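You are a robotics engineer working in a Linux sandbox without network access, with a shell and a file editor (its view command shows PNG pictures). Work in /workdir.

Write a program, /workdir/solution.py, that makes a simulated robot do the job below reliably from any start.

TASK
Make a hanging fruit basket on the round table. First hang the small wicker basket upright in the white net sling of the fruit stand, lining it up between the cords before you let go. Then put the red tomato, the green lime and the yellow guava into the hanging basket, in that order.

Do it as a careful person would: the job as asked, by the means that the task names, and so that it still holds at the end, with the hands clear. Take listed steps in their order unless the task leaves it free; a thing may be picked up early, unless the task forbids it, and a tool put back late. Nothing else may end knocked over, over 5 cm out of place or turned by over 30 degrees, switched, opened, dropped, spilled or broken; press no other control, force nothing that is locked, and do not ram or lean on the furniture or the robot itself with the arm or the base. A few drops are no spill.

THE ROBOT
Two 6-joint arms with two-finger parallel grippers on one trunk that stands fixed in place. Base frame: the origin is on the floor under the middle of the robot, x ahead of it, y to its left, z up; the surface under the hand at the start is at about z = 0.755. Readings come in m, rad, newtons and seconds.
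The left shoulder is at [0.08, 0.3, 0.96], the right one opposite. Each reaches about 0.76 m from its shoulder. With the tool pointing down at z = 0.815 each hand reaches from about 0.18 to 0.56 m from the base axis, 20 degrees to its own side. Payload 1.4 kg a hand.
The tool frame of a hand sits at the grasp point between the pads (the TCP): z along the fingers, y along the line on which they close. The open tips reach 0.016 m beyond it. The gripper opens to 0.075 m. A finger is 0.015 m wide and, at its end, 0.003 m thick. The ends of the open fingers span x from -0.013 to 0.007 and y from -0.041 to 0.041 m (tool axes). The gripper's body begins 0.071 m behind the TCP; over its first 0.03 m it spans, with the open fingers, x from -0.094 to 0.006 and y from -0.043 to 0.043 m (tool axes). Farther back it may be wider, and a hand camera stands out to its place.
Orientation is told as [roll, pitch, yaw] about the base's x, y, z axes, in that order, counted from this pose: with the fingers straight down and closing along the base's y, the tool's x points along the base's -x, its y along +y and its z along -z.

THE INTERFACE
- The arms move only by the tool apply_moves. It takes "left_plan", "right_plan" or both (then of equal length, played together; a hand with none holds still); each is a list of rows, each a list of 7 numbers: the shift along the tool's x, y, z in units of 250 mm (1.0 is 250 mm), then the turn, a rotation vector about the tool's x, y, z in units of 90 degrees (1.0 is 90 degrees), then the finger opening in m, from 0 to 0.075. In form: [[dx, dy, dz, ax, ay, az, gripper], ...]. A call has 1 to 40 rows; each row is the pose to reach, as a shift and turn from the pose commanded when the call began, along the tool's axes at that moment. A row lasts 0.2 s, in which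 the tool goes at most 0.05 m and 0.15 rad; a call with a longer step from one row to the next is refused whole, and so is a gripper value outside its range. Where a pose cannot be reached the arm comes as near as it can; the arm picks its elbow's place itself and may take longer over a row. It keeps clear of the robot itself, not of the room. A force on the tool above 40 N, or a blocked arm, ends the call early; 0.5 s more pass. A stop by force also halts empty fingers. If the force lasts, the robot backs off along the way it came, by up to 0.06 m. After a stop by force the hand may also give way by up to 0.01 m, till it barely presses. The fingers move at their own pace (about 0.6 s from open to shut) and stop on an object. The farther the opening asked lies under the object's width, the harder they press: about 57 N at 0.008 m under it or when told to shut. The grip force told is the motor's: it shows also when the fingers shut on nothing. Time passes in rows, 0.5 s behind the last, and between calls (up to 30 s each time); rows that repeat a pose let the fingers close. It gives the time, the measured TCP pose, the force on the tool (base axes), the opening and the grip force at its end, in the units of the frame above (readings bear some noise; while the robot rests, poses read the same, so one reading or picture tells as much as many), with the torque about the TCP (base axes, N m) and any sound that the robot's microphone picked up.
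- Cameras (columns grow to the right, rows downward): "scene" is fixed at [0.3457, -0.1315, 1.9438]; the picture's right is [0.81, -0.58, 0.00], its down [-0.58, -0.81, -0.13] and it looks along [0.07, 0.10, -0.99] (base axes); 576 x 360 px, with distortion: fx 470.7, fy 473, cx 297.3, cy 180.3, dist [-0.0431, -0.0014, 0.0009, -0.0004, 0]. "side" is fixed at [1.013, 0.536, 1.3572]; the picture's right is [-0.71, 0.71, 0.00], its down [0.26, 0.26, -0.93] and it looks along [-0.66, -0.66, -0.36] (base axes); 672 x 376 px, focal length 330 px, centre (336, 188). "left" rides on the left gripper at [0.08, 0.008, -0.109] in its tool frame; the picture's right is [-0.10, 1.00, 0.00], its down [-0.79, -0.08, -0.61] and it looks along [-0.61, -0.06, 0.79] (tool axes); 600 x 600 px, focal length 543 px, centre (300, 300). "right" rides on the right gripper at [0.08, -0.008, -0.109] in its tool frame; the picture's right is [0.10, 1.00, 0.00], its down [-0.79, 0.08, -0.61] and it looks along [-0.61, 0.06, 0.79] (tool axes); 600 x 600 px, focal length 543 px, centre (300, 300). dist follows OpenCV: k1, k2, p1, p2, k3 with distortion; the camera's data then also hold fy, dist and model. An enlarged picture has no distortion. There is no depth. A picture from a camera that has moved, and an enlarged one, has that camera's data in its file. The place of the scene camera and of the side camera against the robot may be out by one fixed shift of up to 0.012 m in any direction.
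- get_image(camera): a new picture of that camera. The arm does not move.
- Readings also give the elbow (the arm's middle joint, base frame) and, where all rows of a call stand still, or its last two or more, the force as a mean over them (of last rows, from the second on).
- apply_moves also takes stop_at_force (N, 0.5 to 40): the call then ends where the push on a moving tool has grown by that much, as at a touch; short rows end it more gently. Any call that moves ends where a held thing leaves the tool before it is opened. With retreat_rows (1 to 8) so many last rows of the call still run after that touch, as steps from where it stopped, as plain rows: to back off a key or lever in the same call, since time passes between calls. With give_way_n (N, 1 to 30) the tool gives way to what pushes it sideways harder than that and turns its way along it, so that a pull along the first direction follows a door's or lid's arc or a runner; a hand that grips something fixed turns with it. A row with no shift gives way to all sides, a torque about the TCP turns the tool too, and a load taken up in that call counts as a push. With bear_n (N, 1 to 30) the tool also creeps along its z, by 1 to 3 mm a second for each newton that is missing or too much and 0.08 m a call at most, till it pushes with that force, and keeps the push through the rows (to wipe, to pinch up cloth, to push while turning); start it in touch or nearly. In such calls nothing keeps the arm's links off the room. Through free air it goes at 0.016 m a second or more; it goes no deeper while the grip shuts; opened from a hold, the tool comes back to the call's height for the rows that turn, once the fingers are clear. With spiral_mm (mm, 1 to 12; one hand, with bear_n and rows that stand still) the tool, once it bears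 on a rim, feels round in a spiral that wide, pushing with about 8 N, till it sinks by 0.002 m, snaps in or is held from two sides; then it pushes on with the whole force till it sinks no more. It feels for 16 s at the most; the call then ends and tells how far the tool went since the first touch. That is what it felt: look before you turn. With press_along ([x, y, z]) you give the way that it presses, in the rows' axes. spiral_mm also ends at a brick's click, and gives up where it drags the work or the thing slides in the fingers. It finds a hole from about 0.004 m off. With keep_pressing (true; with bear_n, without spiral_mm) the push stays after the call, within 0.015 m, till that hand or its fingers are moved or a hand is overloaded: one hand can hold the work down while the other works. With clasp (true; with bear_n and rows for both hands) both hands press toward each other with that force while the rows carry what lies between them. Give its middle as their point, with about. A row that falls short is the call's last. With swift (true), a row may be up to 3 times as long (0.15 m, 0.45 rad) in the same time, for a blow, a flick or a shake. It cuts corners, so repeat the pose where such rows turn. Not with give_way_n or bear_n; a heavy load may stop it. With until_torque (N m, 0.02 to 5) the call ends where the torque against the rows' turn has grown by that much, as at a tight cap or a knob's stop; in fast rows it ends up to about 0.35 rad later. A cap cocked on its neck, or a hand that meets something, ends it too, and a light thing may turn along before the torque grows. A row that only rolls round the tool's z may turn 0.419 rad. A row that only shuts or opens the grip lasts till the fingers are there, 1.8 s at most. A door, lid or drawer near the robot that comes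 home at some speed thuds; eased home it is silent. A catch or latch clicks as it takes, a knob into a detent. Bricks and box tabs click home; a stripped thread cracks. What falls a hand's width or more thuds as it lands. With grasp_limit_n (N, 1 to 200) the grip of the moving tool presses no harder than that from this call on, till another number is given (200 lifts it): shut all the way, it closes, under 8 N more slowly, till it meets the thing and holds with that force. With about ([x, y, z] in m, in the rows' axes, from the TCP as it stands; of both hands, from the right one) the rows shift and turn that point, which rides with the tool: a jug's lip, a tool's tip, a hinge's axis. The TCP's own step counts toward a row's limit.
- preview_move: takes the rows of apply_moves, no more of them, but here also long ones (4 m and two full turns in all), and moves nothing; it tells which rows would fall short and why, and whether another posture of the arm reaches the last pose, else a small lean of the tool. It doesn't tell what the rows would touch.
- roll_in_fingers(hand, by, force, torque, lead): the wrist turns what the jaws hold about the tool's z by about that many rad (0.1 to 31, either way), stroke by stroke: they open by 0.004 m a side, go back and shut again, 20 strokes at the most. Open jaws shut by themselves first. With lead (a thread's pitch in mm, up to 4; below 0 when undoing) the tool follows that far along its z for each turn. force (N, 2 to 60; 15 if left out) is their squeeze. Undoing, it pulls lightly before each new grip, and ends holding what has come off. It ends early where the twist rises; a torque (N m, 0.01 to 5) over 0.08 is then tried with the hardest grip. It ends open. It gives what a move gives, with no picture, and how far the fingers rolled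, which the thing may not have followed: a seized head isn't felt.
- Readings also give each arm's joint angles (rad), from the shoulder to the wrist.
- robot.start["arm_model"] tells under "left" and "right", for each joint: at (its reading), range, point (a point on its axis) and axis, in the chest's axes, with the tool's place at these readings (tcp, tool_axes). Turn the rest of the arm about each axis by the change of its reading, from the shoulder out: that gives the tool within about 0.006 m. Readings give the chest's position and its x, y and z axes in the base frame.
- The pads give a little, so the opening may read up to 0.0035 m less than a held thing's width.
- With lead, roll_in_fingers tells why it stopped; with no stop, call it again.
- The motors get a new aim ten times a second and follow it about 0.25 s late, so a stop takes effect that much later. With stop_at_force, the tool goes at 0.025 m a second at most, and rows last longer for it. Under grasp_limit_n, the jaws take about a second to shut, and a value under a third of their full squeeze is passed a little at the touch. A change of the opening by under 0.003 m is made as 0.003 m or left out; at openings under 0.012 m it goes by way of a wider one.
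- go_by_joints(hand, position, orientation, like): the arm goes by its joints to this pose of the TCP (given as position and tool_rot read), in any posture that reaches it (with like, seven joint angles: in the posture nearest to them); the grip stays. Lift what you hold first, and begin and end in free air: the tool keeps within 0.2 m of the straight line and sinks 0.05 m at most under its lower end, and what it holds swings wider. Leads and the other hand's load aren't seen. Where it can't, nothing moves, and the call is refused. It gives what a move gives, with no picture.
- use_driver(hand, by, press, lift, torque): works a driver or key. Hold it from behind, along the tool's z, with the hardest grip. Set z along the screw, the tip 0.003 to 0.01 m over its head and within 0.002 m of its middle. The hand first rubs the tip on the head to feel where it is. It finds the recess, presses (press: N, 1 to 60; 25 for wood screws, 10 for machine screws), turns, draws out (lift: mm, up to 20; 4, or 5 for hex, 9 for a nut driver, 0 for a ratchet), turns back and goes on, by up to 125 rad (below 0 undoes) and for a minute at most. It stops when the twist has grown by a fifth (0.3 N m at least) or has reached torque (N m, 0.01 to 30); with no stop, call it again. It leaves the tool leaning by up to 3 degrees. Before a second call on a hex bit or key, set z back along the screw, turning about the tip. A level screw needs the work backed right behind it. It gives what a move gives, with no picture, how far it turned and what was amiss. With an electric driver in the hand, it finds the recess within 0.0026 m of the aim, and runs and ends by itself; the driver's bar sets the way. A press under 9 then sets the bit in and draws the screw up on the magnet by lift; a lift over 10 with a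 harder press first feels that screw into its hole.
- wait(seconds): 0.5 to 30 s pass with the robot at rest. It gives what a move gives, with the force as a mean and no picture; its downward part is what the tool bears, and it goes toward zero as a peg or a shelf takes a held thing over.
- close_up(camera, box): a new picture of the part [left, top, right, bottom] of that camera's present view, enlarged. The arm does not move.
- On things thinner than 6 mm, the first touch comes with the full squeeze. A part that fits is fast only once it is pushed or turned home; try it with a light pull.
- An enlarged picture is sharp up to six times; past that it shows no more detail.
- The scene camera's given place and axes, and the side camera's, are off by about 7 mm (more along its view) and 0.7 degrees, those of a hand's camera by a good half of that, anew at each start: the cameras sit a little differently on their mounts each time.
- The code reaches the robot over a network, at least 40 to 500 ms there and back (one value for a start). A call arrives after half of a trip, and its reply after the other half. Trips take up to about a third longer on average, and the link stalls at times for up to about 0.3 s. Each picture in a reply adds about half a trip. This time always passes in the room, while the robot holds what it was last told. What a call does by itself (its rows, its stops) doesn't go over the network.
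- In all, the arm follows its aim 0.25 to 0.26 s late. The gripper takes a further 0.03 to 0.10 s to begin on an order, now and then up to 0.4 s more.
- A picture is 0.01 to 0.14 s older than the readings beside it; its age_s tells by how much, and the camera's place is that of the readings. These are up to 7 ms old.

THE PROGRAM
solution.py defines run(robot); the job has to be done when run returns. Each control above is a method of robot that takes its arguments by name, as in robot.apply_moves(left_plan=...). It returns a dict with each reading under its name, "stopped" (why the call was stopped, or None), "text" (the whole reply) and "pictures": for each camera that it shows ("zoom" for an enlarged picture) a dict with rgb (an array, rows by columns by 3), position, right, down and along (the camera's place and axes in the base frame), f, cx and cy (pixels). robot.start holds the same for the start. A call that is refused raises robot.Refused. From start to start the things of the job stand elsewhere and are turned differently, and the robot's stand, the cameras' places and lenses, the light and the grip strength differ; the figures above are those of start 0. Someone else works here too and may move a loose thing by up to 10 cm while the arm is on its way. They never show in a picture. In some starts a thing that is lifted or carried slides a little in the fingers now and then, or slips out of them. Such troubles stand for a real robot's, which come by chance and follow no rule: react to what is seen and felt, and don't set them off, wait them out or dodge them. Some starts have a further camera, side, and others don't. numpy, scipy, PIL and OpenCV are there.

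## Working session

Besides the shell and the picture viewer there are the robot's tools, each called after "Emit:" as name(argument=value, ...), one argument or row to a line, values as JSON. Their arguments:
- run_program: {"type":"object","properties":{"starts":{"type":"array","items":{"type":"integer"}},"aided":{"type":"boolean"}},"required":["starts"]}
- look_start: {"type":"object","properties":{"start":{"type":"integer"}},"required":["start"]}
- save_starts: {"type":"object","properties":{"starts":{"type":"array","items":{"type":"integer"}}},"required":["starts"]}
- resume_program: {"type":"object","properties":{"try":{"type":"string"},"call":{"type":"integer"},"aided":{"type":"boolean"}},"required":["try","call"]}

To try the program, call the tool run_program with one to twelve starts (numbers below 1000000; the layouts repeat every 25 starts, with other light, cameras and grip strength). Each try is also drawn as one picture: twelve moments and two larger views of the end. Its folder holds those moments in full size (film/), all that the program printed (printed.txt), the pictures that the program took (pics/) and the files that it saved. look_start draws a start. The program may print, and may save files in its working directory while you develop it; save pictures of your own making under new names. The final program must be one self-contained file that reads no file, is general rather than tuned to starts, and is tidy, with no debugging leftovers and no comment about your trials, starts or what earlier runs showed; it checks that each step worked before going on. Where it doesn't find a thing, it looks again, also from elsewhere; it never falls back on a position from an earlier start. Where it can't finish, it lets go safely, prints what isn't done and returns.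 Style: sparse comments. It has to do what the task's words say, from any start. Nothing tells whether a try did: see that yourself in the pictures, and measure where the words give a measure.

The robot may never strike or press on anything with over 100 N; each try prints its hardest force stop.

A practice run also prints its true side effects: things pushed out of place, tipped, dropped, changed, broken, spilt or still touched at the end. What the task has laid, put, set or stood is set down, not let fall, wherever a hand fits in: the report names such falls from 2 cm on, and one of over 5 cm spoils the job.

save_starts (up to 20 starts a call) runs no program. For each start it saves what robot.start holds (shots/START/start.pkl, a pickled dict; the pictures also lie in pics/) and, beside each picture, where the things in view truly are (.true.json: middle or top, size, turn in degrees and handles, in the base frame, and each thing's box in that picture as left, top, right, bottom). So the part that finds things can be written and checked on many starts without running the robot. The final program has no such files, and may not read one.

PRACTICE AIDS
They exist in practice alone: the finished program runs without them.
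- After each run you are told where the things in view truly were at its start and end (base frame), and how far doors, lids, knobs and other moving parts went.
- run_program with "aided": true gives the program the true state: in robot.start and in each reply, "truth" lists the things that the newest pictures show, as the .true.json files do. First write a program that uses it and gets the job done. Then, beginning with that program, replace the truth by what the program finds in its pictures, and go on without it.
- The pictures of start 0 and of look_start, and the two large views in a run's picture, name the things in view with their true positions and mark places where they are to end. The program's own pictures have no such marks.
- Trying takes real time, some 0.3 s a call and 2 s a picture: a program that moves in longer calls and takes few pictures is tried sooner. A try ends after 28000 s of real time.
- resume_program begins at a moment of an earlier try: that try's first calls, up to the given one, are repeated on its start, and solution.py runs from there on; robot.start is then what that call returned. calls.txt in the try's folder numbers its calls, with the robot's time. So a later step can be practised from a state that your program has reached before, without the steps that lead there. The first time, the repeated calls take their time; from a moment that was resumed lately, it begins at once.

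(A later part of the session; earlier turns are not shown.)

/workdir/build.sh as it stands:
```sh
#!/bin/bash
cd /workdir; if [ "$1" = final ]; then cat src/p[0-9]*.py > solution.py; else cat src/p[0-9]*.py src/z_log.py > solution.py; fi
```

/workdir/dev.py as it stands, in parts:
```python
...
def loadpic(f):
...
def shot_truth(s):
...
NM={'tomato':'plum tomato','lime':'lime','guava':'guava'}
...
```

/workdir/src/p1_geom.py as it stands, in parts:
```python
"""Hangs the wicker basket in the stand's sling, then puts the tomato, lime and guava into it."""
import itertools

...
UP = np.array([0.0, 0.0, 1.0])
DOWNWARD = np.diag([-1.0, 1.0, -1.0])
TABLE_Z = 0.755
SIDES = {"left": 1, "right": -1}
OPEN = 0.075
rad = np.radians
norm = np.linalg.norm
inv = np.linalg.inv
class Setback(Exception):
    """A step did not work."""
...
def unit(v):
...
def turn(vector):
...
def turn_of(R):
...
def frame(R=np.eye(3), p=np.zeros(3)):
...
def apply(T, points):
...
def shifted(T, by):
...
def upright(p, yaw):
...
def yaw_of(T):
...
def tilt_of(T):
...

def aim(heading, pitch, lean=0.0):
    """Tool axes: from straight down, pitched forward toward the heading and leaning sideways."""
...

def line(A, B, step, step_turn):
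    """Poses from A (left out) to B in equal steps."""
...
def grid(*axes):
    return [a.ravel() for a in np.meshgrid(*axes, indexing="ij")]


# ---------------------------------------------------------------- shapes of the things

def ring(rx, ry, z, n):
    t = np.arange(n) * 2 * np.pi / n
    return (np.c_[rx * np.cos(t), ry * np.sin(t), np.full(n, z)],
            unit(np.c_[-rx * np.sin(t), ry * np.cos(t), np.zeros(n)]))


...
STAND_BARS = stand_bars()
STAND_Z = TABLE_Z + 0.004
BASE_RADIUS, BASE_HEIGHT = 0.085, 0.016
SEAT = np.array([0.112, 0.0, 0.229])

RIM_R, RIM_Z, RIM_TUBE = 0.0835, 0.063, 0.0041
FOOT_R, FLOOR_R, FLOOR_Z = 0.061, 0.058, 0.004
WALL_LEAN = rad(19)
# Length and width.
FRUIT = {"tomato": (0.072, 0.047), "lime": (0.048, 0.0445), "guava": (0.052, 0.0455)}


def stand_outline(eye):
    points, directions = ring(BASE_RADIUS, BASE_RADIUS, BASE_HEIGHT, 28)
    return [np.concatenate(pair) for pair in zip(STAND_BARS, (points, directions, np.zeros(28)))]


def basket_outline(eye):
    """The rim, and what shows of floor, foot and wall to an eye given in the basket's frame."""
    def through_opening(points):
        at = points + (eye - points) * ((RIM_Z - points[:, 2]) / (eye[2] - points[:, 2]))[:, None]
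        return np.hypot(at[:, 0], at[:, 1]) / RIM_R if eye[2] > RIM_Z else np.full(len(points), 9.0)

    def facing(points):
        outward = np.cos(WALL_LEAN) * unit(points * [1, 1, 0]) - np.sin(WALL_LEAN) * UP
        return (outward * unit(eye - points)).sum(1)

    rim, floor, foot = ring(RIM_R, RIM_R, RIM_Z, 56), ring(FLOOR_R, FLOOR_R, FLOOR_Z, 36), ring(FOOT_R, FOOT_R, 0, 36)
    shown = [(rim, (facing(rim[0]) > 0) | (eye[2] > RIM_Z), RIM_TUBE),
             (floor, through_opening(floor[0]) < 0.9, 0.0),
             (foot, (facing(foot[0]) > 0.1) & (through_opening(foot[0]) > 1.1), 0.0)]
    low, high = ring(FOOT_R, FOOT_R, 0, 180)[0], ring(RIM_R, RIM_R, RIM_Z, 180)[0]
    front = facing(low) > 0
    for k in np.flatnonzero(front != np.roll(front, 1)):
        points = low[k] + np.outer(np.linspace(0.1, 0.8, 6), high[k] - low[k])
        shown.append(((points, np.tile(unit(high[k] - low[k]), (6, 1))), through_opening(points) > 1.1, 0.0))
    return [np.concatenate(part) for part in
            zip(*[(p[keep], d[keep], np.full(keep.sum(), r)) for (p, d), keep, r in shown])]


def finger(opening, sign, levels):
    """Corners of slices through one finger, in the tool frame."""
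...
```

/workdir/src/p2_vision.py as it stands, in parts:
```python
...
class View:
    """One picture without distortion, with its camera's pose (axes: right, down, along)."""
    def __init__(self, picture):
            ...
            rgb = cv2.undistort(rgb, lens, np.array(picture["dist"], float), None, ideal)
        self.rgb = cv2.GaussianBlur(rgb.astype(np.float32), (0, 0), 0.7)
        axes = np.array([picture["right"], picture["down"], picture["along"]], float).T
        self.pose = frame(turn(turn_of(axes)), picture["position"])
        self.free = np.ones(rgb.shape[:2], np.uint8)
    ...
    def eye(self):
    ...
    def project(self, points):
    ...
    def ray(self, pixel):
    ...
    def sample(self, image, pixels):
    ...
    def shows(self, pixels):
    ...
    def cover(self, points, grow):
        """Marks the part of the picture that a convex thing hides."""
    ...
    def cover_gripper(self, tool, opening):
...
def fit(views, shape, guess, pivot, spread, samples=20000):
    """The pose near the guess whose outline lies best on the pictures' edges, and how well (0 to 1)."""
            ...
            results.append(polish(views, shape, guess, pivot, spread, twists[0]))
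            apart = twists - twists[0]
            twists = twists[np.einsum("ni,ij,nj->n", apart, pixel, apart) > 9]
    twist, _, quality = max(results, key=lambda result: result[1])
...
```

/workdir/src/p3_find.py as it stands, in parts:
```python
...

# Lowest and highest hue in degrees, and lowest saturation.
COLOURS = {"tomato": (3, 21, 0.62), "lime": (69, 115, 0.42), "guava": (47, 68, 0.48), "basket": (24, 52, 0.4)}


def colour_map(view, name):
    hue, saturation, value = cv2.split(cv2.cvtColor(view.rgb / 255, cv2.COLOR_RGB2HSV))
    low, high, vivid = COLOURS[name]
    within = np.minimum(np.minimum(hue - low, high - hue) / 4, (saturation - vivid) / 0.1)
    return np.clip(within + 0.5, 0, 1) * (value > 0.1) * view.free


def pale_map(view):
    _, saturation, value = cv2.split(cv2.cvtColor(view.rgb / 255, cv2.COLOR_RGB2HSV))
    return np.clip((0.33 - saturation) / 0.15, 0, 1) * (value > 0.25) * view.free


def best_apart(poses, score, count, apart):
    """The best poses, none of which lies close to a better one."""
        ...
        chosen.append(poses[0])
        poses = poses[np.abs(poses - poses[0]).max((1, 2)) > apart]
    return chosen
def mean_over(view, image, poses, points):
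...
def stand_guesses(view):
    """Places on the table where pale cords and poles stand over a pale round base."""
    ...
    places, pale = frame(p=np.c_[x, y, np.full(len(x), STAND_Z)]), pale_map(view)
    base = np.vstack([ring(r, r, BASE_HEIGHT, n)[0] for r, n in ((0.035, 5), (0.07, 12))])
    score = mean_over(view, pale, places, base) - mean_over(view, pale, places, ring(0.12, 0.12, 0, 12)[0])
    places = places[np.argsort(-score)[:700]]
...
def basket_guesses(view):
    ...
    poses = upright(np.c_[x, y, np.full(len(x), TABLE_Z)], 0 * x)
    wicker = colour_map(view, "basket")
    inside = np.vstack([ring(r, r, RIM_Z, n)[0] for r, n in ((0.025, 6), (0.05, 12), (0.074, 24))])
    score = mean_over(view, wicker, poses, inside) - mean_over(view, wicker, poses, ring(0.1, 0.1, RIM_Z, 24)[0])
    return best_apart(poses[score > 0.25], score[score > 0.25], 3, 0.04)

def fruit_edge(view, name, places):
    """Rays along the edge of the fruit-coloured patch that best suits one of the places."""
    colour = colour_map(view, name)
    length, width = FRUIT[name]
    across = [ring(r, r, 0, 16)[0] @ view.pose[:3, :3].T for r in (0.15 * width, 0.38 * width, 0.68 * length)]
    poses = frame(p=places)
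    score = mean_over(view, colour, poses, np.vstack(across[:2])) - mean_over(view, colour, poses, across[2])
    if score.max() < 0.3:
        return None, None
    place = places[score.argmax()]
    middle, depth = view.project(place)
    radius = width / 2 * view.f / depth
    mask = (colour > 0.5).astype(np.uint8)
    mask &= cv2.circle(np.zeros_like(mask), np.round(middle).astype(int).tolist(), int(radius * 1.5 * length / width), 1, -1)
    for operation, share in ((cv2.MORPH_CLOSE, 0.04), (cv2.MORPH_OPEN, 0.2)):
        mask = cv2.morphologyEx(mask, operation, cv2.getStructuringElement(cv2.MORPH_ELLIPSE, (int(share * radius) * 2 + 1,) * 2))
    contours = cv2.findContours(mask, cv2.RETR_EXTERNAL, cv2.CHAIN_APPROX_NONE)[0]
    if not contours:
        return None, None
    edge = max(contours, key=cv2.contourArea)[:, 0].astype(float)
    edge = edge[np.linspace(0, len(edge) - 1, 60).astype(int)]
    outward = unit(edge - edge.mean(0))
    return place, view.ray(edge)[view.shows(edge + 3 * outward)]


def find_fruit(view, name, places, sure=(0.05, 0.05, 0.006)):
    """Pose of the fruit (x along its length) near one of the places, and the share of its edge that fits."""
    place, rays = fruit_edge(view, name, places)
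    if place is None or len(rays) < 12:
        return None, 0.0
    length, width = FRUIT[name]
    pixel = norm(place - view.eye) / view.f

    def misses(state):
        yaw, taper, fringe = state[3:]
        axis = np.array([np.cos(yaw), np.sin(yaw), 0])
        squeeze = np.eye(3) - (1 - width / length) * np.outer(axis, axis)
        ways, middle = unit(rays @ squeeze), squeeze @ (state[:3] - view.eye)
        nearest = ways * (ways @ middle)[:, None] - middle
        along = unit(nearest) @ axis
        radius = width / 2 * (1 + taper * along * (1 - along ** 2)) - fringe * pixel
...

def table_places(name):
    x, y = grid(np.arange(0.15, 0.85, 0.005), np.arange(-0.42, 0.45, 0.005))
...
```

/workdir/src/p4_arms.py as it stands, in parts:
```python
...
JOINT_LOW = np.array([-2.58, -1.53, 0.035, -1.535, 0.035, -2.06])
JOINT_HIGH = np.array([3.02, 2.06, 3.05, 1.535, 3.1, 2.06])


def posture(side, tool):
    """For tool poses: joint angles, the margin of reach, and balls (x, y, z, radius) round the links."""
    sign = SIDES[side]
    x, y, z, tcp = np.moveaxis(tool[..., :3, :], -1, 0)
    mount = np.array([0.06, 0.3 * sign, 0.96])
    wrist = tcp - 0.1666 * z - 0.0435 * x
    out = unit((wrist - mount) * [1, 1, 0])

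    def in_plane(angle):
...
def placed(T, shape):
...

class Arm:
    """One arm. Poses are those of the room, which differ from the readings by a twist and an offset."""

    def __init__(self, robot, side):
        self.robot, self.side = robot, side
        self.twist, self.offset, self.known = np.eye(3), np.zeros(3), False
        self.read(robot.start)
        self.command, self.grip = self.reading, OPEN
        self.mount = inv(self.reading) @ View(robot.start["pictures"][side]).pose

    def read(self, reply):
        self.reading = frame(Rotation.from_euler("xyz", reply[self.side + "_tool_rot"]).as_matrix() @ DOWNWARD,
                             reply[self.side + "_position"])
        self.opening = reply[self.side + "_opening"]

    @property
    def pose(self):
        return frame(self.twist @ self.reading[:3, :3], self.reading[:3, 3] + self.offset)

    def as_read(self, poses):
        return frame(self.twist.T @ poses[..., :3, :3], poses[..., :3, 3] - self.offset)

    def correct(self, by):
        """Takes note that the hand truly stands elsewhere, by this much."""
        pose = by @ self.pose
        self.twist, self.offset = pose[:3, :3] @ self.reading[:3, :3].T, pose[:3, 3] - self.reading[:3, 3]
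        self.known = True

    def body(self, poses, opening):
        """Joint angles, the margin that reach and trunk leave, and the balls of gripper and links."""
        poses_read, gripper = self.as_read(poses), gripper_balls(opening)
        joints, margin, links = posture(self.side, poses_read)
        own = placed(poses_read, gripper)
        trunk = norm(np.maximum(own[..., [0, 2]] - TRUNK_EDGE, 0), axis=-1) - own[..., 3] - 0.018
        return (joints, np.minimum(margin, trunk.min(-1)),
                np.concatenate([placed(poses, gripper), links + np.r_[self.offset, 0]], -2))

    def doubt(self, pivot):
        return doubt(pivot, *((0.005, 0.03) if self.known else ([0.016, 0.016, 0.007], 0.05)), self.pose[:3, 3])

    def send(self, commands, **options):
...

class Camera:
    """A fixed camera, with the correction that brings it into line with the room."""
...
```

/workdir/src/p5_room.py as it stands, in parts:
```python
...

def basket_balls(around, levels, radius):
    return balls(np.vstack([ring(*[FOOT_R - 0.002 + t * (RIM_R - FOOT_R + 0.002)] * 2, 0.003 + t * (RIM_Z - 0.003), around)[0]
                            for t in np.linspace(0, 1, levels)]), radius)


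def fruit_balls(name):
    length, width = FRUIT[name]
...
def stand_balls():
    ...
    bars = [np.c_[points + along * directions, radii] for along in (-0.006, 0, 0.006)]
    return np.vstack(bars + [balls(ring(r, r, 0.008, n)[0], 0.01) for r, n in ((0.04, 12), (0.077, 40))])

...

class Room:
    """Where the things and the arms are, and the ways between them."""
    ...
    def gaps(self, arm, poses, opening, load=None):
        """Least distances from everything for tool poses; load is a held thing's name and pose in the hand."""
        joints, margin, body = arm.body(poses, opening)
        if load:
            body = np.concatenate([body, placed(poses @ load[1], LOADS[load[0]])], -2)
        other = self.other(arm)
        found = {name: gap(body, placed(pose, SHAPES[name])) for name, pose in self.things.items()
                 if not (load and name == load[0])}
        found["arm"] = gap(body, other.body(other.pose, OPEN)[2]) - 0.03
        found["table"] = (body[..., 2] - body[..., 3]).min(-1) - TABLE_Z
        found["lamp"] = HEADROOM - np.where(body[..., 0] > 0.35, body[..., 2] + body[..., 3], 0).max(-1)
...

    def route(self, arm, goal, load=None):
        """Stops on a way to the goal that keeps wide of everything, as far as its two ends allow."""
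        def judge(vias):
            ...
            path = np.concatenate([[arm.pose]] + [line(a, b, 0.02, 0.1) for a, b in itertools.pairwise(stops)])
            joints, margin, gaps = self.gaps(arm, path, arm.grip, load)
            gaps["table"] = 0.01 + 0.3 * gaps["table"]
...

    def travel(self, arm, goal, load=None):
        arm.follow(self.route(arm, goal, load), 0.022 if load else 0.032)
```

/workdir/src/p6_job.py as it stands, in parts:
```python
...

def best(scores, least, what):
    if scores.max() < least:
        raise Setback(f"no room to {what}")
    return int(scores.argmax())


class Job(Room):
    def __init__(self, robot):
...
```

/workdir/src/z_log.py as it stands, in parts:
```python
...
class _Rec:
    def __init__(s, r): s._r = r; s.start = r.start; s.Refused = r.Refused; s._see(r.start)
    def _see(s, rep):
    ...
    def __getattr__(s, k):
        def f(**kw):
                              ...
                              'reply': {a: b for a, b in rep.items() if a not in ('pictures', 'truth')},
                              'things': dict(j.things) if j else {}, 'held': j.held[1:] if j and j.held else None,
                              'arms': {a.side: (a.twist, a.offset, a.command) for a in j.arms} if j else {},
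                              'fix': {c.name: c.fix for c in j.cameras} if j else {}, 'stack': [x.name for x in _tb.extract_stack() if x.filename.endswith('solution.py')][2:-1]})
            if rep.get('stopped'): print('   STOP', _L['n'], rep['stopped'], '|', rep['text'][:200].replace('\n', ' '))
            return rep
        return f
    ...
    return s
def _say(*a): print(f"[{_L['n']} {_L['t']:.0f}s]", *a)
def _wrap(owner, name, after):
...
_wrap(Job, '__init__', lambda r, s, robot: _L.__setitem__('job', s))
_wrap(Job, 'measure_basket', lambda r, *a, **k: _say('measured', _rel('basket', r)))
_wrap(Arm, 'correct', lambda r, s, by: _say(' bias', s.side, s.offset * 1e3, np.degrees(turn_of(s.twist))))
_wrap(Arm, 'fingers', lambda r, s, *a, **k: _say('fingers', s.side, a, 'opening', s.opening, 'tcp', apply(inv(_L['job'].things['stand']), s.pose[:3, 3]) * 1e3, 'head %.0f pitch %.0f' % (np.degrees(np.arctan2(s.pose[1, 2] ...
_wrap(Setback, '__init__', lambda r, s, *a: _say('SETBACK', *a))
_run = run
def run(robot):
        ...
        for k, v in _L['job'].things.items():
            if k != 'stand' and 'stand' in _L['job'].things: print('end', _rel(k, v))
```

View /tmp/m.png

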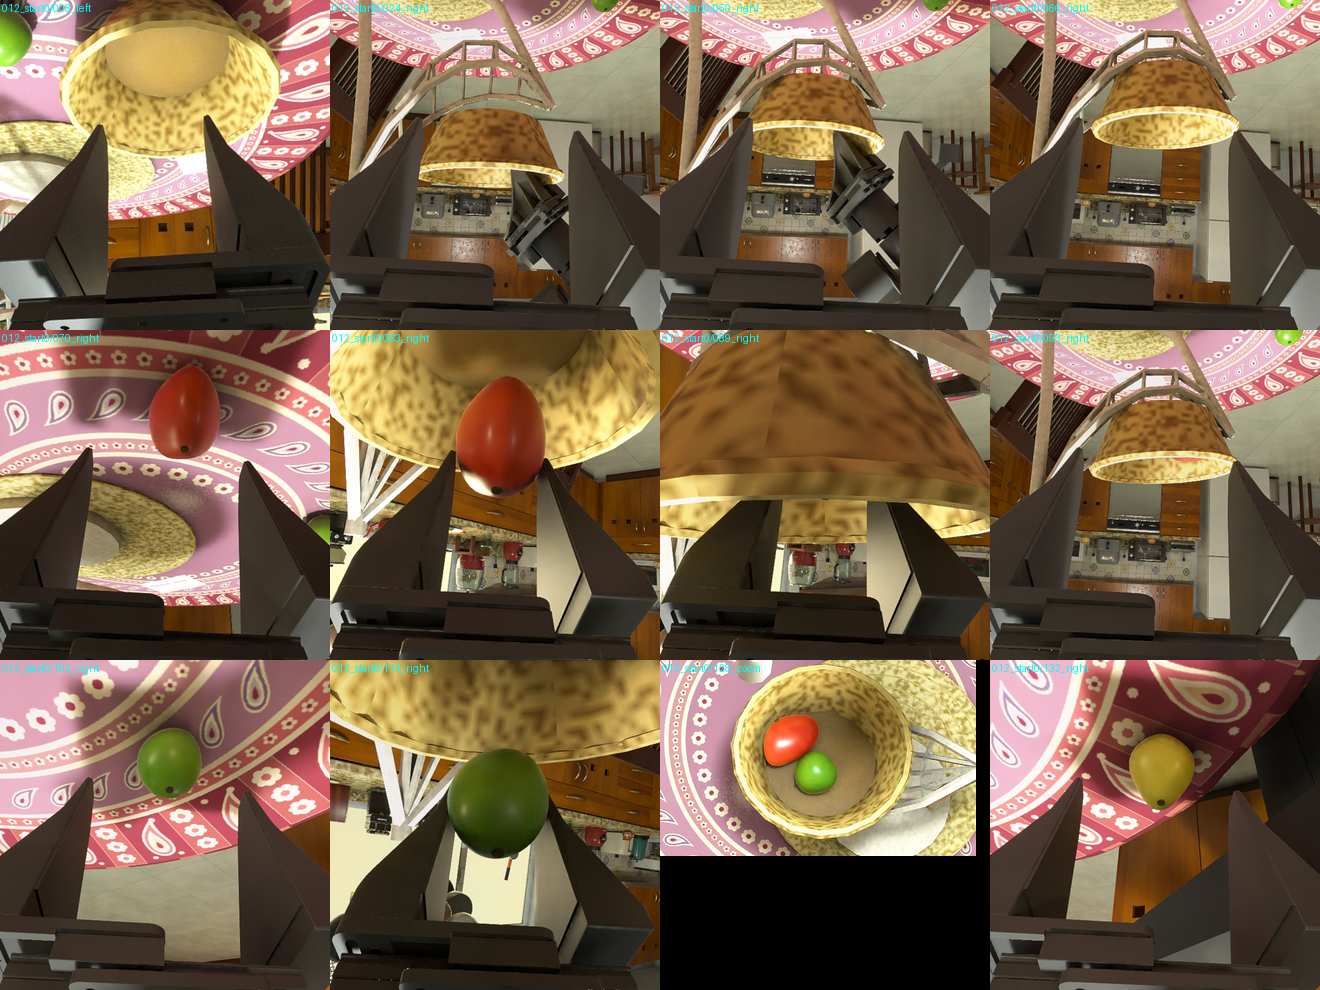

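```bash
cd /workdir && cp -r src src_ctx2 && python - <<'EOF'
import re
def sub(path, old, new):
    s=open(path).read(); assert s.count(old)==1,(path,old,s.count(old)); open(path,'w').write(s.replace(old,new))
p='src/p1_geom.py'
sub(p,"SEAT = np.array([0.112, 0.0, 0.229])","SEAT = np.array([0.1135, 0.0, 0.229])")
sub(p,"""RIM_R, RIM_Z, RIM_TUBE = 0.0835, 0.063, 0.0041
FOOT_R, FLOOR_R, FLOOR_Z = 0.061, 0.058, 0.004""","""RIM_R, RIM_Z, RIM_TUBE = 0.0849, 0.063, 0.0043
FOOT_R, FLOOR_R, FLOOR_Z = 0.064, 0.058, 0.004""")
sub(p,"""FRUIT = {"tomato": (0.072, 0.047), "lime": (0.048, 0.0445), "guava": (0.052, 0.0455)}""",
"""FRUIT = {"tomato": (0.068, 0.0445), "lime": (0.046, 0.042), "guava": (0.048, 0.043)}""")
# circular rings only
s=open(p).read()
s=s.replace('''def ring(rx, ry, z, n):
    t = np.arange(n) * 2 * np.pi / n
    return (np.c_[rx * np.cos(t), ry * np.sin(t), np.full(n, z)],
            unit(np.c_[-rx * np.sin(t), ry * np.cos(t), np.zeros(n)]))
''','''def ring(radius, z, n):
    t = np.arange(n) * 2 * np.pi / n
    return np.c_[radius * np.cos(t), radius * np.sin(t), np.full(n, z)]


def round_way(points):
    return unit(np.cross(UP, points))
''')
i=s.index('def stand_outline'); j=s.index('def finger(')
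s=s[:i]+'''def stand_outline(eye):
    base = ring(BASE_RADIUS, BASE_HEIGHT, 28)
    return [np.concatenate(pair) for pair in zip(STAND_BARS, (base, round_way(base), np.zeros(28)))]


def basket_outline(eye):
    """The rim, and what shows of floor, foot and wall to an eye given in the basket's frame."""
    def through_opening(points):
        at = points + (eye - points) * ((RIM_Z - points[:, 2]) / (eye[2] - points[:, 2]))[:, None]
        return np.hypot(at[:, 0], at[:, 1]) / RIM_R if eye[2] > RIM_Z else np.full(len(points), 9.0)

    def facing(points):
        outward = np.cos(WALL_LEAN) * unit(points * [1, 1, 0]) - np.sin(WALL_LEAN) * UP
        return (outward * unit(eye - points)).sum(1)

    rim, floor, foot = ring(RIM_R, RIM_Z, 56), ring(FLOOR_R, FLOOR_Z, 36), ring(FOOT_R, 0, 36)
    shown = [(rim, round_way(rim), (facing(rim) > 0) | (eye[2] > RIM_Z), RIM_TUBE),
             (floor, round_way(floor), through_opening(floor) < 0.9, 0.0),
             (foot, round_way(foot), (facing(foot) > 0.1) & (through_opening(foot) > 1.1), 0.0)]
    low, high = ring(FOOT_R, 0, 180), ring(RIM_R, RIM_Z, 180)
    front = facing(low) > 0
    for k in np.flatnonzero(front != np.roll(front, 1)):
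        points = low[k] + np.outer(np.linspace(0.1, 0.8, 6), high[k] - low[k])
        shown.append((points, np.tile(unit(high[k] - low[k]), (6, 1)), through_opening(points) > 1.1, 0.0))
    return [np.concatenate(part) for part in
            zip(*[(p[keep], d[keep], np.full(keep.sum(), r)) for p, d, keep, r in shown])]


'''+s[j:]
s=s.replace('''def aim(heading''','''def apart(A, B):
    """Distance and angle between two poses."""
    return norm((A - B)[:3, 3]), norm(turn_of(A[:3, :3] @ B[:3, :3].T))


def aim(heading''')
s=s.replace('''    return [a.ravel() for a in np.meshgrid(*axes, indexing="ij")]
''','''    return [a.ravel() for a in np.meshgrid(*axes, indexing="ij")]


def patch(reach, step, z=0.0):
    """Points that fill a level disc."""
    x, y = grid(*[np.arange(-reach, reach + step / 2, step)] * 2)
    return np.c_[x, y, np.full(len(x), z)][np.hypot(x, y) < reach + step / 8]
''')
open(p,'w').write(s)

p='src/p3_find.py'
s=open(p).read()
s=s.replace("ring(r, r, BASE_HEIGHT, n)[0]","ring(r, BASE_HEIGHT, n)").replace("ring(0.12, 0.12, 0, 12)[0]","ring(0.12, 0, 12)").replace("ring(r, r, RIM_Z, n)[0]","ring(r, RIM_Z, n)").replace("ring(0.1, 0.1, RIM_Z, 24)[0]","ring(0.1, RIM_Z, 24)").replace("ring(r, r, 0, 16)[0]","ring(r, 0, 16)")
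s=s.replace("def best_apart(poses, score, count, apart):","def best_apart(poses, score, count, least):").replace(".max((1, 2)) > apart]",".max((1, 2)) > least]")
open(p,'w').write(s)
p='src/p2_vision.py'
s=open(p).read()
s=s.replace('''            apart = twists - twists[0]
            twists = twists[np.einsum("ni,ij,nj->n", apart, pixel, apart) > 9]''','''            away = twists - twists[0]
            twists = twists[np.einsum("ni,ij,nj->n", away, pixel, away) > 9]''')
open(p,'w').write(s)
p='src/p5_room.py'
s=open(p).read()
i=s.index('def basket_balls'); j=s.index('def fruit_balls')
s=s[:i]+'''def basket_balls(around, levels, radius):
    return balls(np.vstack([ring(r, z, around) for r, z in
                            np.linspace((FOOT_R - 0.005, 0.003), (RIM_R - 0.001, RIM_Z), levels)]), radius)


'''+s[j:]
s=s.replace("ring(r, r, 0.008, n)[0]","ring(r, 0.008, n)")
open(p,'w').write(s)
EOF
cat > /tmp/t_fruit.py <<'EOF'
exec(open('dev.py').read())
rec=pickle.load(open('runs/012_start0/log.pkl','rb'))
ims=[]
import cv2
for f in ['070_right','102_right','132_right','083_right','114_right']:
    im=np.array(Image.open(f'runs/012_start0/pics/{f}.png').convert('RGB'))
    hsv=cv2.cvtColor(cv2.GaussianBlur(im.astype(np.float32),(0,0),.7)/255,cv2.COLOR_RGB2HSV)
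    if f=='132_right':
        for r in range(130,275,10): print(r,[tuple(np.round(hsv[r,c]*[1,100,100]).astype(int).tolist()) for c in (262,280,310,340,360)])
EOF
python /tmp/t_fruit.py
```

```text
130 [(37, 43, 51), (11, 65, 27), (11, 68, 18), (9, 64, 20), (358, 67, 20)]
140 [(40, 44, 47), (30, 50, 29), (44, 86, 47), (9, 68, 15), (7, 64, 21)]
150 [(40, 43, 41), (44, 78, 52), (45, 80, 61), (42, 83, 44), (8, 67, 16)]
160 [(33, 61, 41), (46, 77, 63), (46, 79, 66), (44, 82, 57), (29, 81, 24)]
170 [(45, 72, 62), (47, 73, 67), (47, 77, 67), (46, 81, 64), (43, 88, 45)]
180 [(46, 74, 63), (46, 61, 73), (47, 76, 67), (46, 80, 65), (45, 88, 49)]
190 [(46, 73, 66), (46, 61, 74), (48, 76, 66), (46, 64, 73), (47, 88, 50)]
200 [(46, 74, 65), (48, 72, 68), (48, 76, 65), (47, 75, 63), (47, 88, 48)]
210 [(45, 72, 65), (48, 77, 66), (48, 77, 65), (48, 82, 57), (48, 88, 47)]
220 [(40, 59, 70), (49, 78, 63), (49, 78, 64), (49, 84, 52), (47, 83, 46)]
230 [(32, 49, 60), (49, 76, 62), (50, 79, 63), (48, 84, 50), (20, 74, 29)]
240 [(41, 26, 85), (48, 75, 60), (50, 80, 59), (49, 85, 47), (354, 64, 31)]
250 [(21, 27, 96), (43, 66, 63), (49, 80, 54), (47, 84, 44), (357, 63, 31)]
260 [(352, 58, 78), (6, 15, 97), (51, 70, 18), (352, 59, 67), (10, 51, 74)]
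270 [(352, 57, 82), (351, 58, 81), (49, 73, 41), (14, 48, 92), (25, 76, 28)]
```

```bash
cd /workdir && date && python - <<'EOF'
p='src/p3_find.py'
s=open(p).read()
i=s.index('# Lowest and highest hue'); j=s.index('def best_apart')
s=s[:i]+'''# Lowest and highest hue in degrees, and lowest saturation.
COLOURS = {"tomato": (3, 21, 0.62), "lime": (62, 115, 0.42), "guava": (43, 68, 0.48), "basket": (24, 52, 0.4)}


def colour_map(view, low, high, vivid):
    hue, saturation, value = cv2.split(view.hsv)
    within = np.minimum(np.minimum(hue - low, high - hue) / 4, (saturation - vivid) / 0.1)
    return np.clip(within + 0.5, 0, 1) * (value > 0.08) * view.free


def pale_map(view):
    _, saturation, value = cv2.split(view.hsv)
    return np.clip((0.33 - saturation) / 0.15, 0, 1) * (value > 0.25) * view.free


'''+s[j:]
s=s.replace('colour_map(view, "basket")','colour_map(view, *COLOURS["basket"])')
i=s.index('def fruit_edge'); j=s.index('def table_places')
s=s[:i]+'''def fruit_edge(view, name, places):
    """The place that best suits a patch of the fruit's colour, and rays along that patch's edge."""
    length, width = FRUIT[name]
    colour, poses = colour_map(view, *COLOURS[name]), frame(p=places)
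    core, flesh, around = (ring(r, 0, 16) @ view.pose[:3, :3].T for r in (0.15 * width, 0.38 * width, 0.68 * length))
    body = np.vstack([core, flesh])
    score = mean_over(view, colour, poses, body) - 0.7 * mean_over(view, colour, poses, around)
    place = places[score.argmax()]
    if score.max() < 0.3:
        return place, []
    pixels = view.project(place + body)[0]
    hue, saturation, _ = np.median(view.sample(view.hsv, pixels)[view.sample(colour, pixels) > 0.2], 0)
    middle, depth = view.project(place)
    radius = width / 2 * view.f / depth
    play = 0.1 * hue + 5
    mask = (colour_map(view, hue - play, hue + play, 0.78 * saturation) > 0.5).astype(np.uint8)
    mask &= cv2.circle(np.zeros_like(mask), np.round(middle).astype(int).tolist(), int(radius * 1.5 * length / width), 1, -1)
    for operation, share in ((cv2.MORPH_CLOSE, 0.03), (cv2.MORPH_OPEN, 0.15)):
        mask = cv2.morphologyEx(mask, operation, cv2.getStructuringElement(cv2.MORPH_ELLIPSE, (int(share * radius) * 2 + 1,) * 2))
    contours = cv2.findContours(mask, cv2.RETR_EXTERNAL, cv2.CHAIN_APPROX_NONE)[0]
    if not contours:
        return place, []
    mask = cv2.fillConvexPoly(np.zeros_like(mask), cv2.convexHull(max(contours, key=cv2.contourArea)), 1)
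    edge = cv2.findContours(mask, cv2.RETR_EXTERNAL, cv2.CHAIN_APPROX_NONE)[0][0][:, 0].astype(float)
    edge = edge[np.linspace(0, len(edge) - 1, 60).astype(int)]
    return place, view.ray(edge)[view.shows(edge + 4 * unit(edge - edge.mean(0)))]


def find_fruit(view, name, places, sure=(0.05, 0.05, 0.004), axes=np.eye(3)):
    """Pose of the fruit (x along its length) near one of the places, and the share of its edge that fits."""
    place, rays = fruit_edge(view, name, places)
    if len(rays) < 12:
        return frame(axes, place), 0.0
    length, width = FRUIT[name]
    pixel = norm(place - view.eye) / view.f

    def misses(state):
        yaw, taper, fringe, size = state[3:]
        axis = axes @ [np.cos(yaw), np.sin(yaw), 0]
        squeeze = np.eye(3) - (1 - width / length) * np.outer(axis, axis)
        ways, middle = unit(rays @ squeeze), squeeze @ (state[:3] - view.eye)
        nearest = ways * (ways @ middle)[:, None] - middle
        along = unit(nearest) @ axis
        radius = width / 2 * (size + taper * along * (1 - along ** 2)) - fringe * pixel
        return (norm(nearest, axis=1) - radius) / (0.0013 + 0.5 * pixel)

    def errors(state):
        miss = misses(state)
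        return np.r_[0.7 * np.sign(miss) * np.sqrt(np.log1p(miss ** 2)), (state[:3] - place) / sure,
                     (state[4:] - [0, 0.7, 1]) / [length / width - 0.9, 0.5, 0.025]]

    best = min((least_squares(errors, [*place, yaw, 0, 1, 1], x_scale=[0.01, 0.01, 0.01, 1, 1, 5, 0.3], max_nfev=40)
                for yaw in (0, 1, 2)), key=lambda result: result.cost)
    whole = np.exp(-np.maximum(abs(best.x[6] - 1) / 0.15, 1) ** 2 + 1)
    return frame(axes @ turn(best.x[3] * UP), best.x[:3]), whole * (np.abs(misses(best.x)) < 1.5).sum() / 60


'''+s[j:]
open(p,'w').write(s)

p='src/p2_vision.py'
s=open(p).read()
s=s.replace('''(0, 0), 0.7)
        axes''','''(0, 0), 0.7)
        self.hsv = cv2.cvtColor(self.rgb / 255, cv2.COLOR_RGB2HSV)
        axes''')
open(p,'w').write(s)

p='src/p4_arms.py'
s=open(p).read()
s=s.replace('''def posture(side, tool):
    """For tool poses: joint angles, the margin of reach, and balls (x, y, z, radius) round the links."""
    sign = SIDES[side]
    x, y, z, tcp = np.moveaxis(tool[..., :3, :], -1, 0)
    mount = np.array([0.06, 0.3 * sign, 0.96])
    wrist = tcp - 0.1666 * z - 0.0435 * x
    out = unit((wrist - mount) * [1, 1, 0])
''','''def arm_plane(side, tool):
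    """The arm's mount, its wrist, and the level direction from one to the other."""
    mount, wrist = np.array([0.06, 0.3 * SIDES[side], 0.96]), apply(tool, [-0.0435, 0, -0.1666])
    return mount, wrist, unit((wrist - mount) * [1, 1, 0])


def posture(side, tool):
    """For tool poses: joint angles, the margin of reach, and balls (x, y, z, radius) round the links."""
    sign = SIDES[side]
    x, y, z = np.moveaxis(tool[..., :3, :3], -1, 0)
    mount, wrist, out = arm_plane(side, tool)
''')
i=s.index('class Arm:'); j=s.index('class Camera:')
s=s[:i]+'''class Arm:
    """One arm. Poses are the room's; the readings differ by an offset, and by a twist that swings with the arm."""

    def __init__(self, robot, side):
        self.robot, self.side = robot, side
        self.twist, self.offset, self.known = np.eye(3), np.zeros(3), False
        self.read(robot.start)
        self.command, self.grip = self.reading, OPEN
        self.mount = inv(self.reading) @ View(robot.start["pictures"][side]).pose
        self.load = None  # the held thing's name and its pose in the hand
        self.way_out = None  # the last pose in free air, while the hand is close to something

    def read(self, reply):
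        self.reading = frame(Rotation.from_euler("xyz", reply[self.side + "_tool_rot"]).as_matrix() @ DOWNWARD,
                             reply[self.side + "_position"])
        self.opening = reply[self.side + "_opening"]

    def swing(self, reading):
        out = arm_plane(self.side, reading)[2]
        return np.stack(np.broadcast_arrays(out, np.cross(UP, out), UP), -1)

    @property
    def pose(self):
        swing = self.swing(self.reading)
        return frame(swing @ self.twist @ swing.T @ self.reading[:3, :3], self.reading[:3, 3] + self.offset)

    def as_read(self, poses):
        read = shifted(poses, -self.offset)
        for _ in range(2):
            swing = self.swing(read)
            read = frame(swing @ self.twist.T @ np.swapaxes(swing, -1, -2) @ poses[..., :3, :3], read[..., :3, 3])
        return read

    def correct(self, by):
        """Takes note that the hand truly stands elsewhere, by this much."""
        pose, swing = by @ self.pose, self.swing(self.reading)
        self.twist = swing.T @ pose[:3, :3] @ self.reading[:3, :3].T @ swing
        self.offset, self.known = pose[:3, 3] - self.reading[:3, 3], True

    def doubt(self, pivot):
        return doubt(pivot, *((0.005, 0.02) if self.known else ([0.016, 0.016, 0.007], 0.05)), self.pose[:3, 3])

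    def body(self, poses, opening):
        """Joint angles, the margin that reach and trunk leave, and the balls of gripper and links."""
        poses_read, gripper = self.as_read(poses), gripper_balls(opening)
        joints, margin, links = posture(self.side, poses_read)
        own = placed(poses_read, gripper)
        trunk = norm(np.maximum(own[..., [0, 2]] - TRUNK_EDGE, 0), axis=-1) - own[..., 3] - 0.018
        return (joints, np.minimum(margin, trunk.min(-1)),
                np.concatenate([placed(poses, gripper), links + np.r_[self.offset, 0]], -2))

    def holds(self, name):
        return HELD_WIDTH[name][0] < self.opening < HELD_WIDTH[name][1]

    def send(self, commands, **options):
        for start in range(0, len(commands), 40):
            steps = inv(self.command) @ commands[start:start + 40]
            rows = np.c_[steps[:, :3, 3] / 0.25, turn_of(steps[:, :3, :3]) / (np.pi / 2), np.full(len(steps), self.grip)]
            reply = self.robot.apply_moves(**{self.side + "_plan": rows.tolist()}, **options)
            self.command = self.command @ steps[-1]
            self.read(reply)
            if reply["stopped"] or apart(self.command, self.reading)[0] > 0.035:
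                self.command = self.reading
                raise Setback(f"the {self.side} arm was stopped: {reply['stopped'] or 'it fell short'}")
            if self.load and not self.holds(self.load[0]):
                raise Setback(f"the {self.load[0]} slipped from the fingers")

    def follow(self, poses, step):
        stops = [self.command, *(self.as_read(pose) for pose in poses)]
        self.send(np.concatenate([line(a, b, step, 4 * step) for a, b in itertools.pairwise(stops)]))

    def nudge(self, pose, step=0.015):
        """A short straight move that allows for how far the soft joints now rest from their command."""
        lag = np.clip((self.command - self.reading)[:3, 3], [-0.008, -0.008, -0.005], [0.008, 0.008, 0.016])
        sag = np.clip(turn_of(self.command[:3, :3] @ self.reading[:3, :3].T), -0.08, 0.08)
        self.follow([frame(turn(sag) @ pose[:3, :3], pose[:3, 3] + lag)], step)

    def settle(self, pose, within=0.002, tries=3):
        for _ in range(tries):
            distance, angle = apart(pose, self.pose)
            if distance > within or angle > 10 * within:
                self.nudge(pose)

    def close(self, force):
        self.grip = 0.0
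        for _ in range(4):
            before = self.opening
            self.send(np.array([self.command] * 3), grasp_limit_n=force)
            if abs(self.opening - before) < 0.001:
                break

    def open(self, opening):
        self.grip, self.load = min(opening, OPEN), None
        self.send(np.array([self.command] * 2))

    def leave(self):
        way_out, self.way_out = self.way_out, None
        if way_out is not None:
            self.nudge(way_out, 0.012)

    def look(self, *_):
        view = View(self.robot.get_image(camera=self.side)["pictures"][self.side])
        self.reading = view.pose @ inv(self.mount)
        view.pose = self.pose @ self.mount
        view.cover_gripper(self.pose, self.opening)
        return view

    def aimed_at(self, target, axes, distance, dip):
        """Poses with these tool axes whose camera has the target that far off, dip above the picture's middle."""
        eye = self.mount[:3, 3] + np.multiply.outer(distance, self.mount[:3, :3] @ unit(np.array([0, -dip, 1])))
        return frame(axes, target - np.einsum("...ij,...j->...i", axes, eye))


'''+s[j:]
s=s.replace('''JOINT_HIGH = np.array([3.02, 2.06, 3.05, 1.535, 3.1, 2.06])
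''','''JOINT_HIGH = np.array([3.02, 2.06, 3.05, 1.535, 3.1, 2.06])
HELD_WIDTH = {"basket": (0.003, 0.018), **{name: (0.6 * width, 0.6 * length + 0.4 * width + 0.006)
                                           for name, (length, width) in FRUIT.items()}}
''')
open(p,'w').write(s)

p='src/p5_room.py'
s=open(p).read()
s=s.replace('''        joints, margin, body = arm.body(poses, opening)
        if load:
            body = np.concatenate([body, placed(poses @ load[1], LOADS[load[0]])], -2)
        other = self.other(arm)
        found = {name: gap(body, placed(pose, SHAPES[name])) for name, pose in self.things.items()
                 if not (load and name == load[0])}
        found["arm"] = gap(body, other.body(other.pose, OPEN)[2]) - 0.03
''','''        joints, margin, body = arm.body(poses, opening)
        body, other = loaded(body, poses, load), self.other(arm)
        found = {name: gap(body, placed(pose, SHAPES[name])) for name, pose in self.things.items()}
        found["arm"] = gap(body, loaded(other.body(other.pose, OPEN)[2], other.pose, other.load)) - 0.03
''')
s=s.replace('''        """Least distances from everything for tool poses; load is a held thing's name and pose in the hand."""
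''','''        """For tool poses: joint angles, the margin of reach, and the least distance from each thing."""
''')
s=s.replace('''class Room:''','''def loaded(body, poses, load):
    return np.concatenate([body, placed(poses @ load[1], LOADS[load[0]])], -2) if load else body


class Room:''')
s=s.replace("def route(self, arm, goal, load=None):","def route(self, arm, goal):").replace("self.gaps(arm, path, arm.grip, load)","self.gaps(arm, path, max(arm.grip, arm.opening), arm.load)")
s=s.replace('''    def travel(self, arm, goal, load=None):
        arm.follow(self.route(arm, goal, load), 0.022 if load else 0.032)''','''    def travel(self, arm, goal):
        arm.follow(self.route(arm, goal), 0.022 if arm.load else 0.032)

    def park(self, arm):
        home = frame(aim(0.0, rad(35)), [0.36, 0.37 * SIDES[arm.side], 1.02])
        if apart(home, arm.pose)[0] > 0.04:
            self.travel(arm, home)

    def face(self, arm, target, distance, heading=None, pitch=0.2, dip=0.3):
        """Takes the hand's camera to where it has the target in the free part of its picture."""
        if heading is None:
            heading = np.arctan2(target[1] - 0.3 * SIDES[arm.side], target[0] - 0.06)
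        swings, pitches, far = grid(rad(np.arange(-70, 71, 10)), rad(np.arange(10, 66, 5)), [0.88, 1, 1.12, 1.25])
        poses = arm.aimed_at(target, aim(heading + swings, pitches), far * distance, dip)
        room = self.clearance(arm, poses, max(arm.grip, arm.opening), arm.load, table=-0.02).clip(None, 0.035)
        score = room - 0.01 * np.abs(swings) - 0.008 * np.abs(pitches - pitch) - 0.02 * np.abs(far - 1)
        pose = poses[best(score, 0, "look")]
        if max(apart(pose, arm.pose) / np.array([0.025, 0.15])) > 1:
            self.travel(arm, pose)''')
s=s.replace('''def loaded(''','''def best(scores, least, what):
    if np.max(scores) < least:
        raise Setback(f"no room to {what}")
    return int(np.argmax(scores))


def loaded(''')
open(p,'w').write(s)
EOF
cat > src/p6_see.py <<'EOF'


# ---------------------------------------------------------------- keeping track of the things

STAND_MIDDLE, BASKET_MIDDLE = np.array([0.085, 0, 0.22]), np.array([0, 0, 0.035])
CLEAR_FIT, GOOD_FIT, CLEAR_FRUIT = 0.14, 0.22, 0.6


def levelled(pose, z):
    return upright([*pose[:2, 3], z], yaw_of(pose))


class Survey(Room):
    def __init__(self, robot):
        super().__init__([Arm(robot, side) for side in SIDES])
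        self.cameras = [Camera(robot, name) for name in ("scene", "side") if name in robot.start["pictures"]]

    @property
    def seat(self):
        return self.things["stand"] @ frame(p=SEAT)

    def aloft(self, name):
        return name in self.things and self.things[name][2, 3] > self.seat[2, 3] - 0.05

    def views(self, middle, radius):
        """Pictures of a part of the room: from the fixed cameras, again with the arms away, then from the hands."""
        for camera in self.cameras:
            yield camera, camera.look(middle, radius)
        idle = [arm for arm in self.arms if not arm.load]
        for arm in idle:
            self.park(arm)
        for camera in self.cameras:
            yield camera, camera.look(middle, radius)
        for arm in idle:
            for target in (middle, middle + [-0.05, 0.15 * SIDES[arm.side], 0]):
                with contextlib.suppress(Setback):
                    self.face(arm, target, 0.3 + 0.5 * radius)
                    yield arm, arm.look()
            self.park(arm)

    def locate_stand(self):
        known = self.things.get("stand")
        middle, radius = (np.array([0.55, -0.05, 0.93]), 0.33) if known is None else (apply(known, STAND_MIDDLE), 0.24)
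        for camera, view in self.views(middle, radius):
            fits = []
            for guess in stand_guesses(view)[:2] + ([] if known is None else [known]):
                pivot = apply(guess, STAND_MIDDLE)
                spread = camera.doubt(pivot) + doubt(pivot, [0.006, 0.006, 0], [0, 0, 0.04])
                fits.append(fit([view], stand_outline, guess, pivot, spread))
            seen, quality = max(fits, key=lambda result: result[1])
            if quality > CLEAR_FIT:
                self.things["stand"] = levelled(seen, STAND_Z)
                if not camera.known:
                    camera.correct(self.things["stand"] @ inv(seen))
                return
        raise Setback("the stand is not to be seen")

    def align(self, camera, view=None):
        """Corrects a camera's or a hand's place by the stand in its picture; tells whether that showed."""
        stand = self.things["stand"]
        pivot = apply(stand, STAND_MIDDLE)
        view = view or camera.look(pivot, 0.19)
        for wide in (1, 4):
            seen, quality = fit([view], stand_outline, stand, pivot, wide * camera.doubt(pivot) + doubt(pivot, 0.002, 0.005))
            if quality > CLEAR_FIT:
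                camera.correct(stand @ inv(seen))
                view.pose = stand @ inv(seen) @ view.pose
                return True
        return False

    def watch(self, arm):
        """Points the hand's camera across the sling and corrects the hand's place by what it shows."""
        for distance in (0.4, 0.36, 0.46):
            across = (yaw_of(self.things["stand"])) % np.pi - np.pi / 2
            self.face(arm, apply(self.seat, [-0.01, 0, 0.025]), distance, across if arm.side == "right" else None)
            if self.align(arm):
                return
            self.locate_stand()
        raise Setback(f"the {arm.side} hand does not see the stand")

    def sling_views(self, watchers):
        """Pictures of the sling from all sides; they also tell whether the stand has shifted."""
        stand = self.things["stand"]
        pivot = apply(stand, STAND_MIDDLE)
        views = [camera.look(pivot, 0.19) for camera in self.cameras + watchers if camera.known]
        seen, quality = fit(views, stand_outline, stand, pivot, doubt(pivot, [0.003, 0.003, 3e-4], [1e-3, 1e-3, 0.01]))
        if quality < CLEAR_FIT:
            self.locate_stand()
            raise Setback("the stand is not where it was")
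        self.things["stand"] = levelled(seen, STAND_Z)
        return views

    def measure_basket(self, views, guess):
        """The basket's pose near the guess; None if it does not show there."""
        pivot, fits = apply(guess, BASKET_MIDDLE), []
        for shift, twist, samples in ((0.005, 0.05, 20000), (0.014, 0.16, 100000)):
            fits.append(fit(views, basket_outline, guess, pivot, doubt(pivot, shift, [twist, twist, 0.01]), samples))
            if fits[-1][1] > GOOD_FIT:
                break
        seen, quality = max(fits, key=lambda result: result[1])
        return seen if quality > CLEAR_FIT else None

    def locate_basket(self):
        self.things.pop("basket", None) if self.aloft("basket") else None
        for camera, view in self.views(np.array([0.5, 0.1, 0.8]), 0.33):
            for guess in basket_guesses(view)[:2]:
                pivot = apply(guess, BASKET_MIDDLE)
                seen, quality = fit([view], basket_outline, guess, pivot, camera.doubt(pivot) + doubt(pivot, [0.007, 0.007, 0.002], 0.01))
                if quality > CLEAR_FIT:
                    self.things["basket"] = levelled(seen, TABLE_Z)
                    return
        raise Setback("the basket is not to be seen")

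    def spot_fruit(self, view):
        """Takes note of each fruit that the picture shows on the table; gives their names."""
        if "basket" in self.things:
            view.cover(apply(self.things["basket"], np.vstack([ring(RIM_R + RIM_TUBE, RIM_Z, 24), ring(FOOT_R, 0, 24)])), 2)
        found = []
        for name in FRUIT:
            pose, quality = find_fruit(view, name, table_places(name))
            if quality > CLEAR_FRUIT:
                self.things[name] = levelled(pose, TABLE_Z + FRUIT[name][1] / 2)
                found.append(name)
        return found

    def locate_fruit(self, name):
        """A fruit that is hidden now counts as lying where it was last seen; the hand checks that from close by."""
        for _, view in self.views(np.array([0.45, 0.0, 0.78]), 0.33):
            if name in self.spot_fruit(view) or name in self.things:
                return
        raise Setback(f"the {name} is not to be seen")

    def look_inside(self, names):
        basket = self.things["basket"]
        view = self.cameras[0].look(apply(basket, BASKET_MIDDLE), 0.11)
        for name in names:
            pose, quality = find_fruit(view, name, apply(basket, patch(0.055, 0.003, FLOOR_Z + FRUIT[name][1] / 2)))
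            if quality > (0.4 if self.aloft(name) else CLEAR_FRUIT):
                self.things[name] = pose

    def regard_fruit(self, arm):
        """Sees how the fruit lies in the fingers. Gives the picture, with the fruit masked."""
        name, in_hand = arm.load
        view, expected = arm.look(), arm.pose @ in_hand
        places = expected[:3, 3] + np.outer(np.arange(-0.009, 0.022, 0.003), arm.pose[:3, 2])
        seen, quality = find_fruit(view, name, places, 0.006, expected[:3, :3])
        if quality > CLEAR_FRUIT:
            arm.load = name, inv(arm.pose) @ seen
        balls_seen = placed(arm.pose @ arm.load[1], SHAPES[name])
        view.cover(np.vstack([ball[:3] + ring(ball[3], 0, 16) @ view.pose[:3, :3].T for ball in balls_seen]), 8)
        return view
EOF
git mv 2>/dev/null; rm src/p6_job.py; sed -i 's/^import itertools$/import contextlib\nimport itertools/' src/p1_geom.py
cat > src/p7_job.py <<'EOF'


# ---------------------------------------------------------------- the job

STEPS = ["basket", *FRUIT]
RIM_BACK, FRUIT_BACK = frame(p=[-0.035, 0, -0.06]), frame(p=[0, 0, -0.07])
RIM_OPENING, RIM_FORCE, FRUIT_FORCE = 0.05, 40, 6
HOVER, TOUCH, OVER_RIM = 0.055, 0.004, 0.075


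def rim_grip(slant):
    """The tool's pose in the basket's frame, with one finger on either side of the wall."""
    outward = np.array([np.cos(WALL_LEAN), 0, -np.sin(WALL_LEAN)])
    down = np.array([-np.sin(WALL_LEAN), 0, -np.cos(WALL_LEAN)])
    along = np.cos(slant) * down - np.sin(slant) * np.array([0, 1, 0])
    return frame(np.c_[np.cross(outward, along), outward, along], [RIM_R - 0.0015, 0, RIM_Z] + 0.018 * down)


def spins(step):
    return upright(np.zeros(3), rad(np.arange(0, 360, step)))


def bearing(pose):
    """Heading and pitch of a tool pose."""
    return np.arctan2(-pose[0, 1], pose[1, 1]), np.arccos(-pose[2, 2])


def change(arm, poses):
    """How far the hand would have to turn for each pose."""
    return norm(poses[:, :3, :3] - arm.pose[:3, :3], axis=(1, 2))


class Job(Survey):
    def __init__(self, robot):
        super().__init__(robot)
        self.done, self.sources = [], {}
        self.last_arm, self.hangings = self.arms[1], 0

    @property
    def holder(self):
        return next((arm for arm in self.arms if arm.load), None)

    def grasp(self, arm, name, force):
        opening = arm.grip
        arm.close(force)
        if not arm.holds(name):
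            arm.open(opening)
            raise Setback(f"the fingers missed the {name}")
        if not self.aloft(name):
            self.sources[name] = self.things[name]
        arm.load = name, inv(arm.pose) @ self.things.pop(name)
        arm.way_out = shifted(arm.pose, HOVER * UP)
        arm.leave()

    def release(self, arm):
        name, in_hand = arm.load
        self.things[name] = arm.pose @ in_hand
        if name == "basket":
            arm.way_out = arm.pose @ RIM_BACK
        arm.open(0.04 if name == "basket" else arm.opening + 0.012)
        arm.leave()
        arm.grip = OPEN

    # ------------------------------------------------------------ the basket

    def hanging_poses(self, arm, in_hand):
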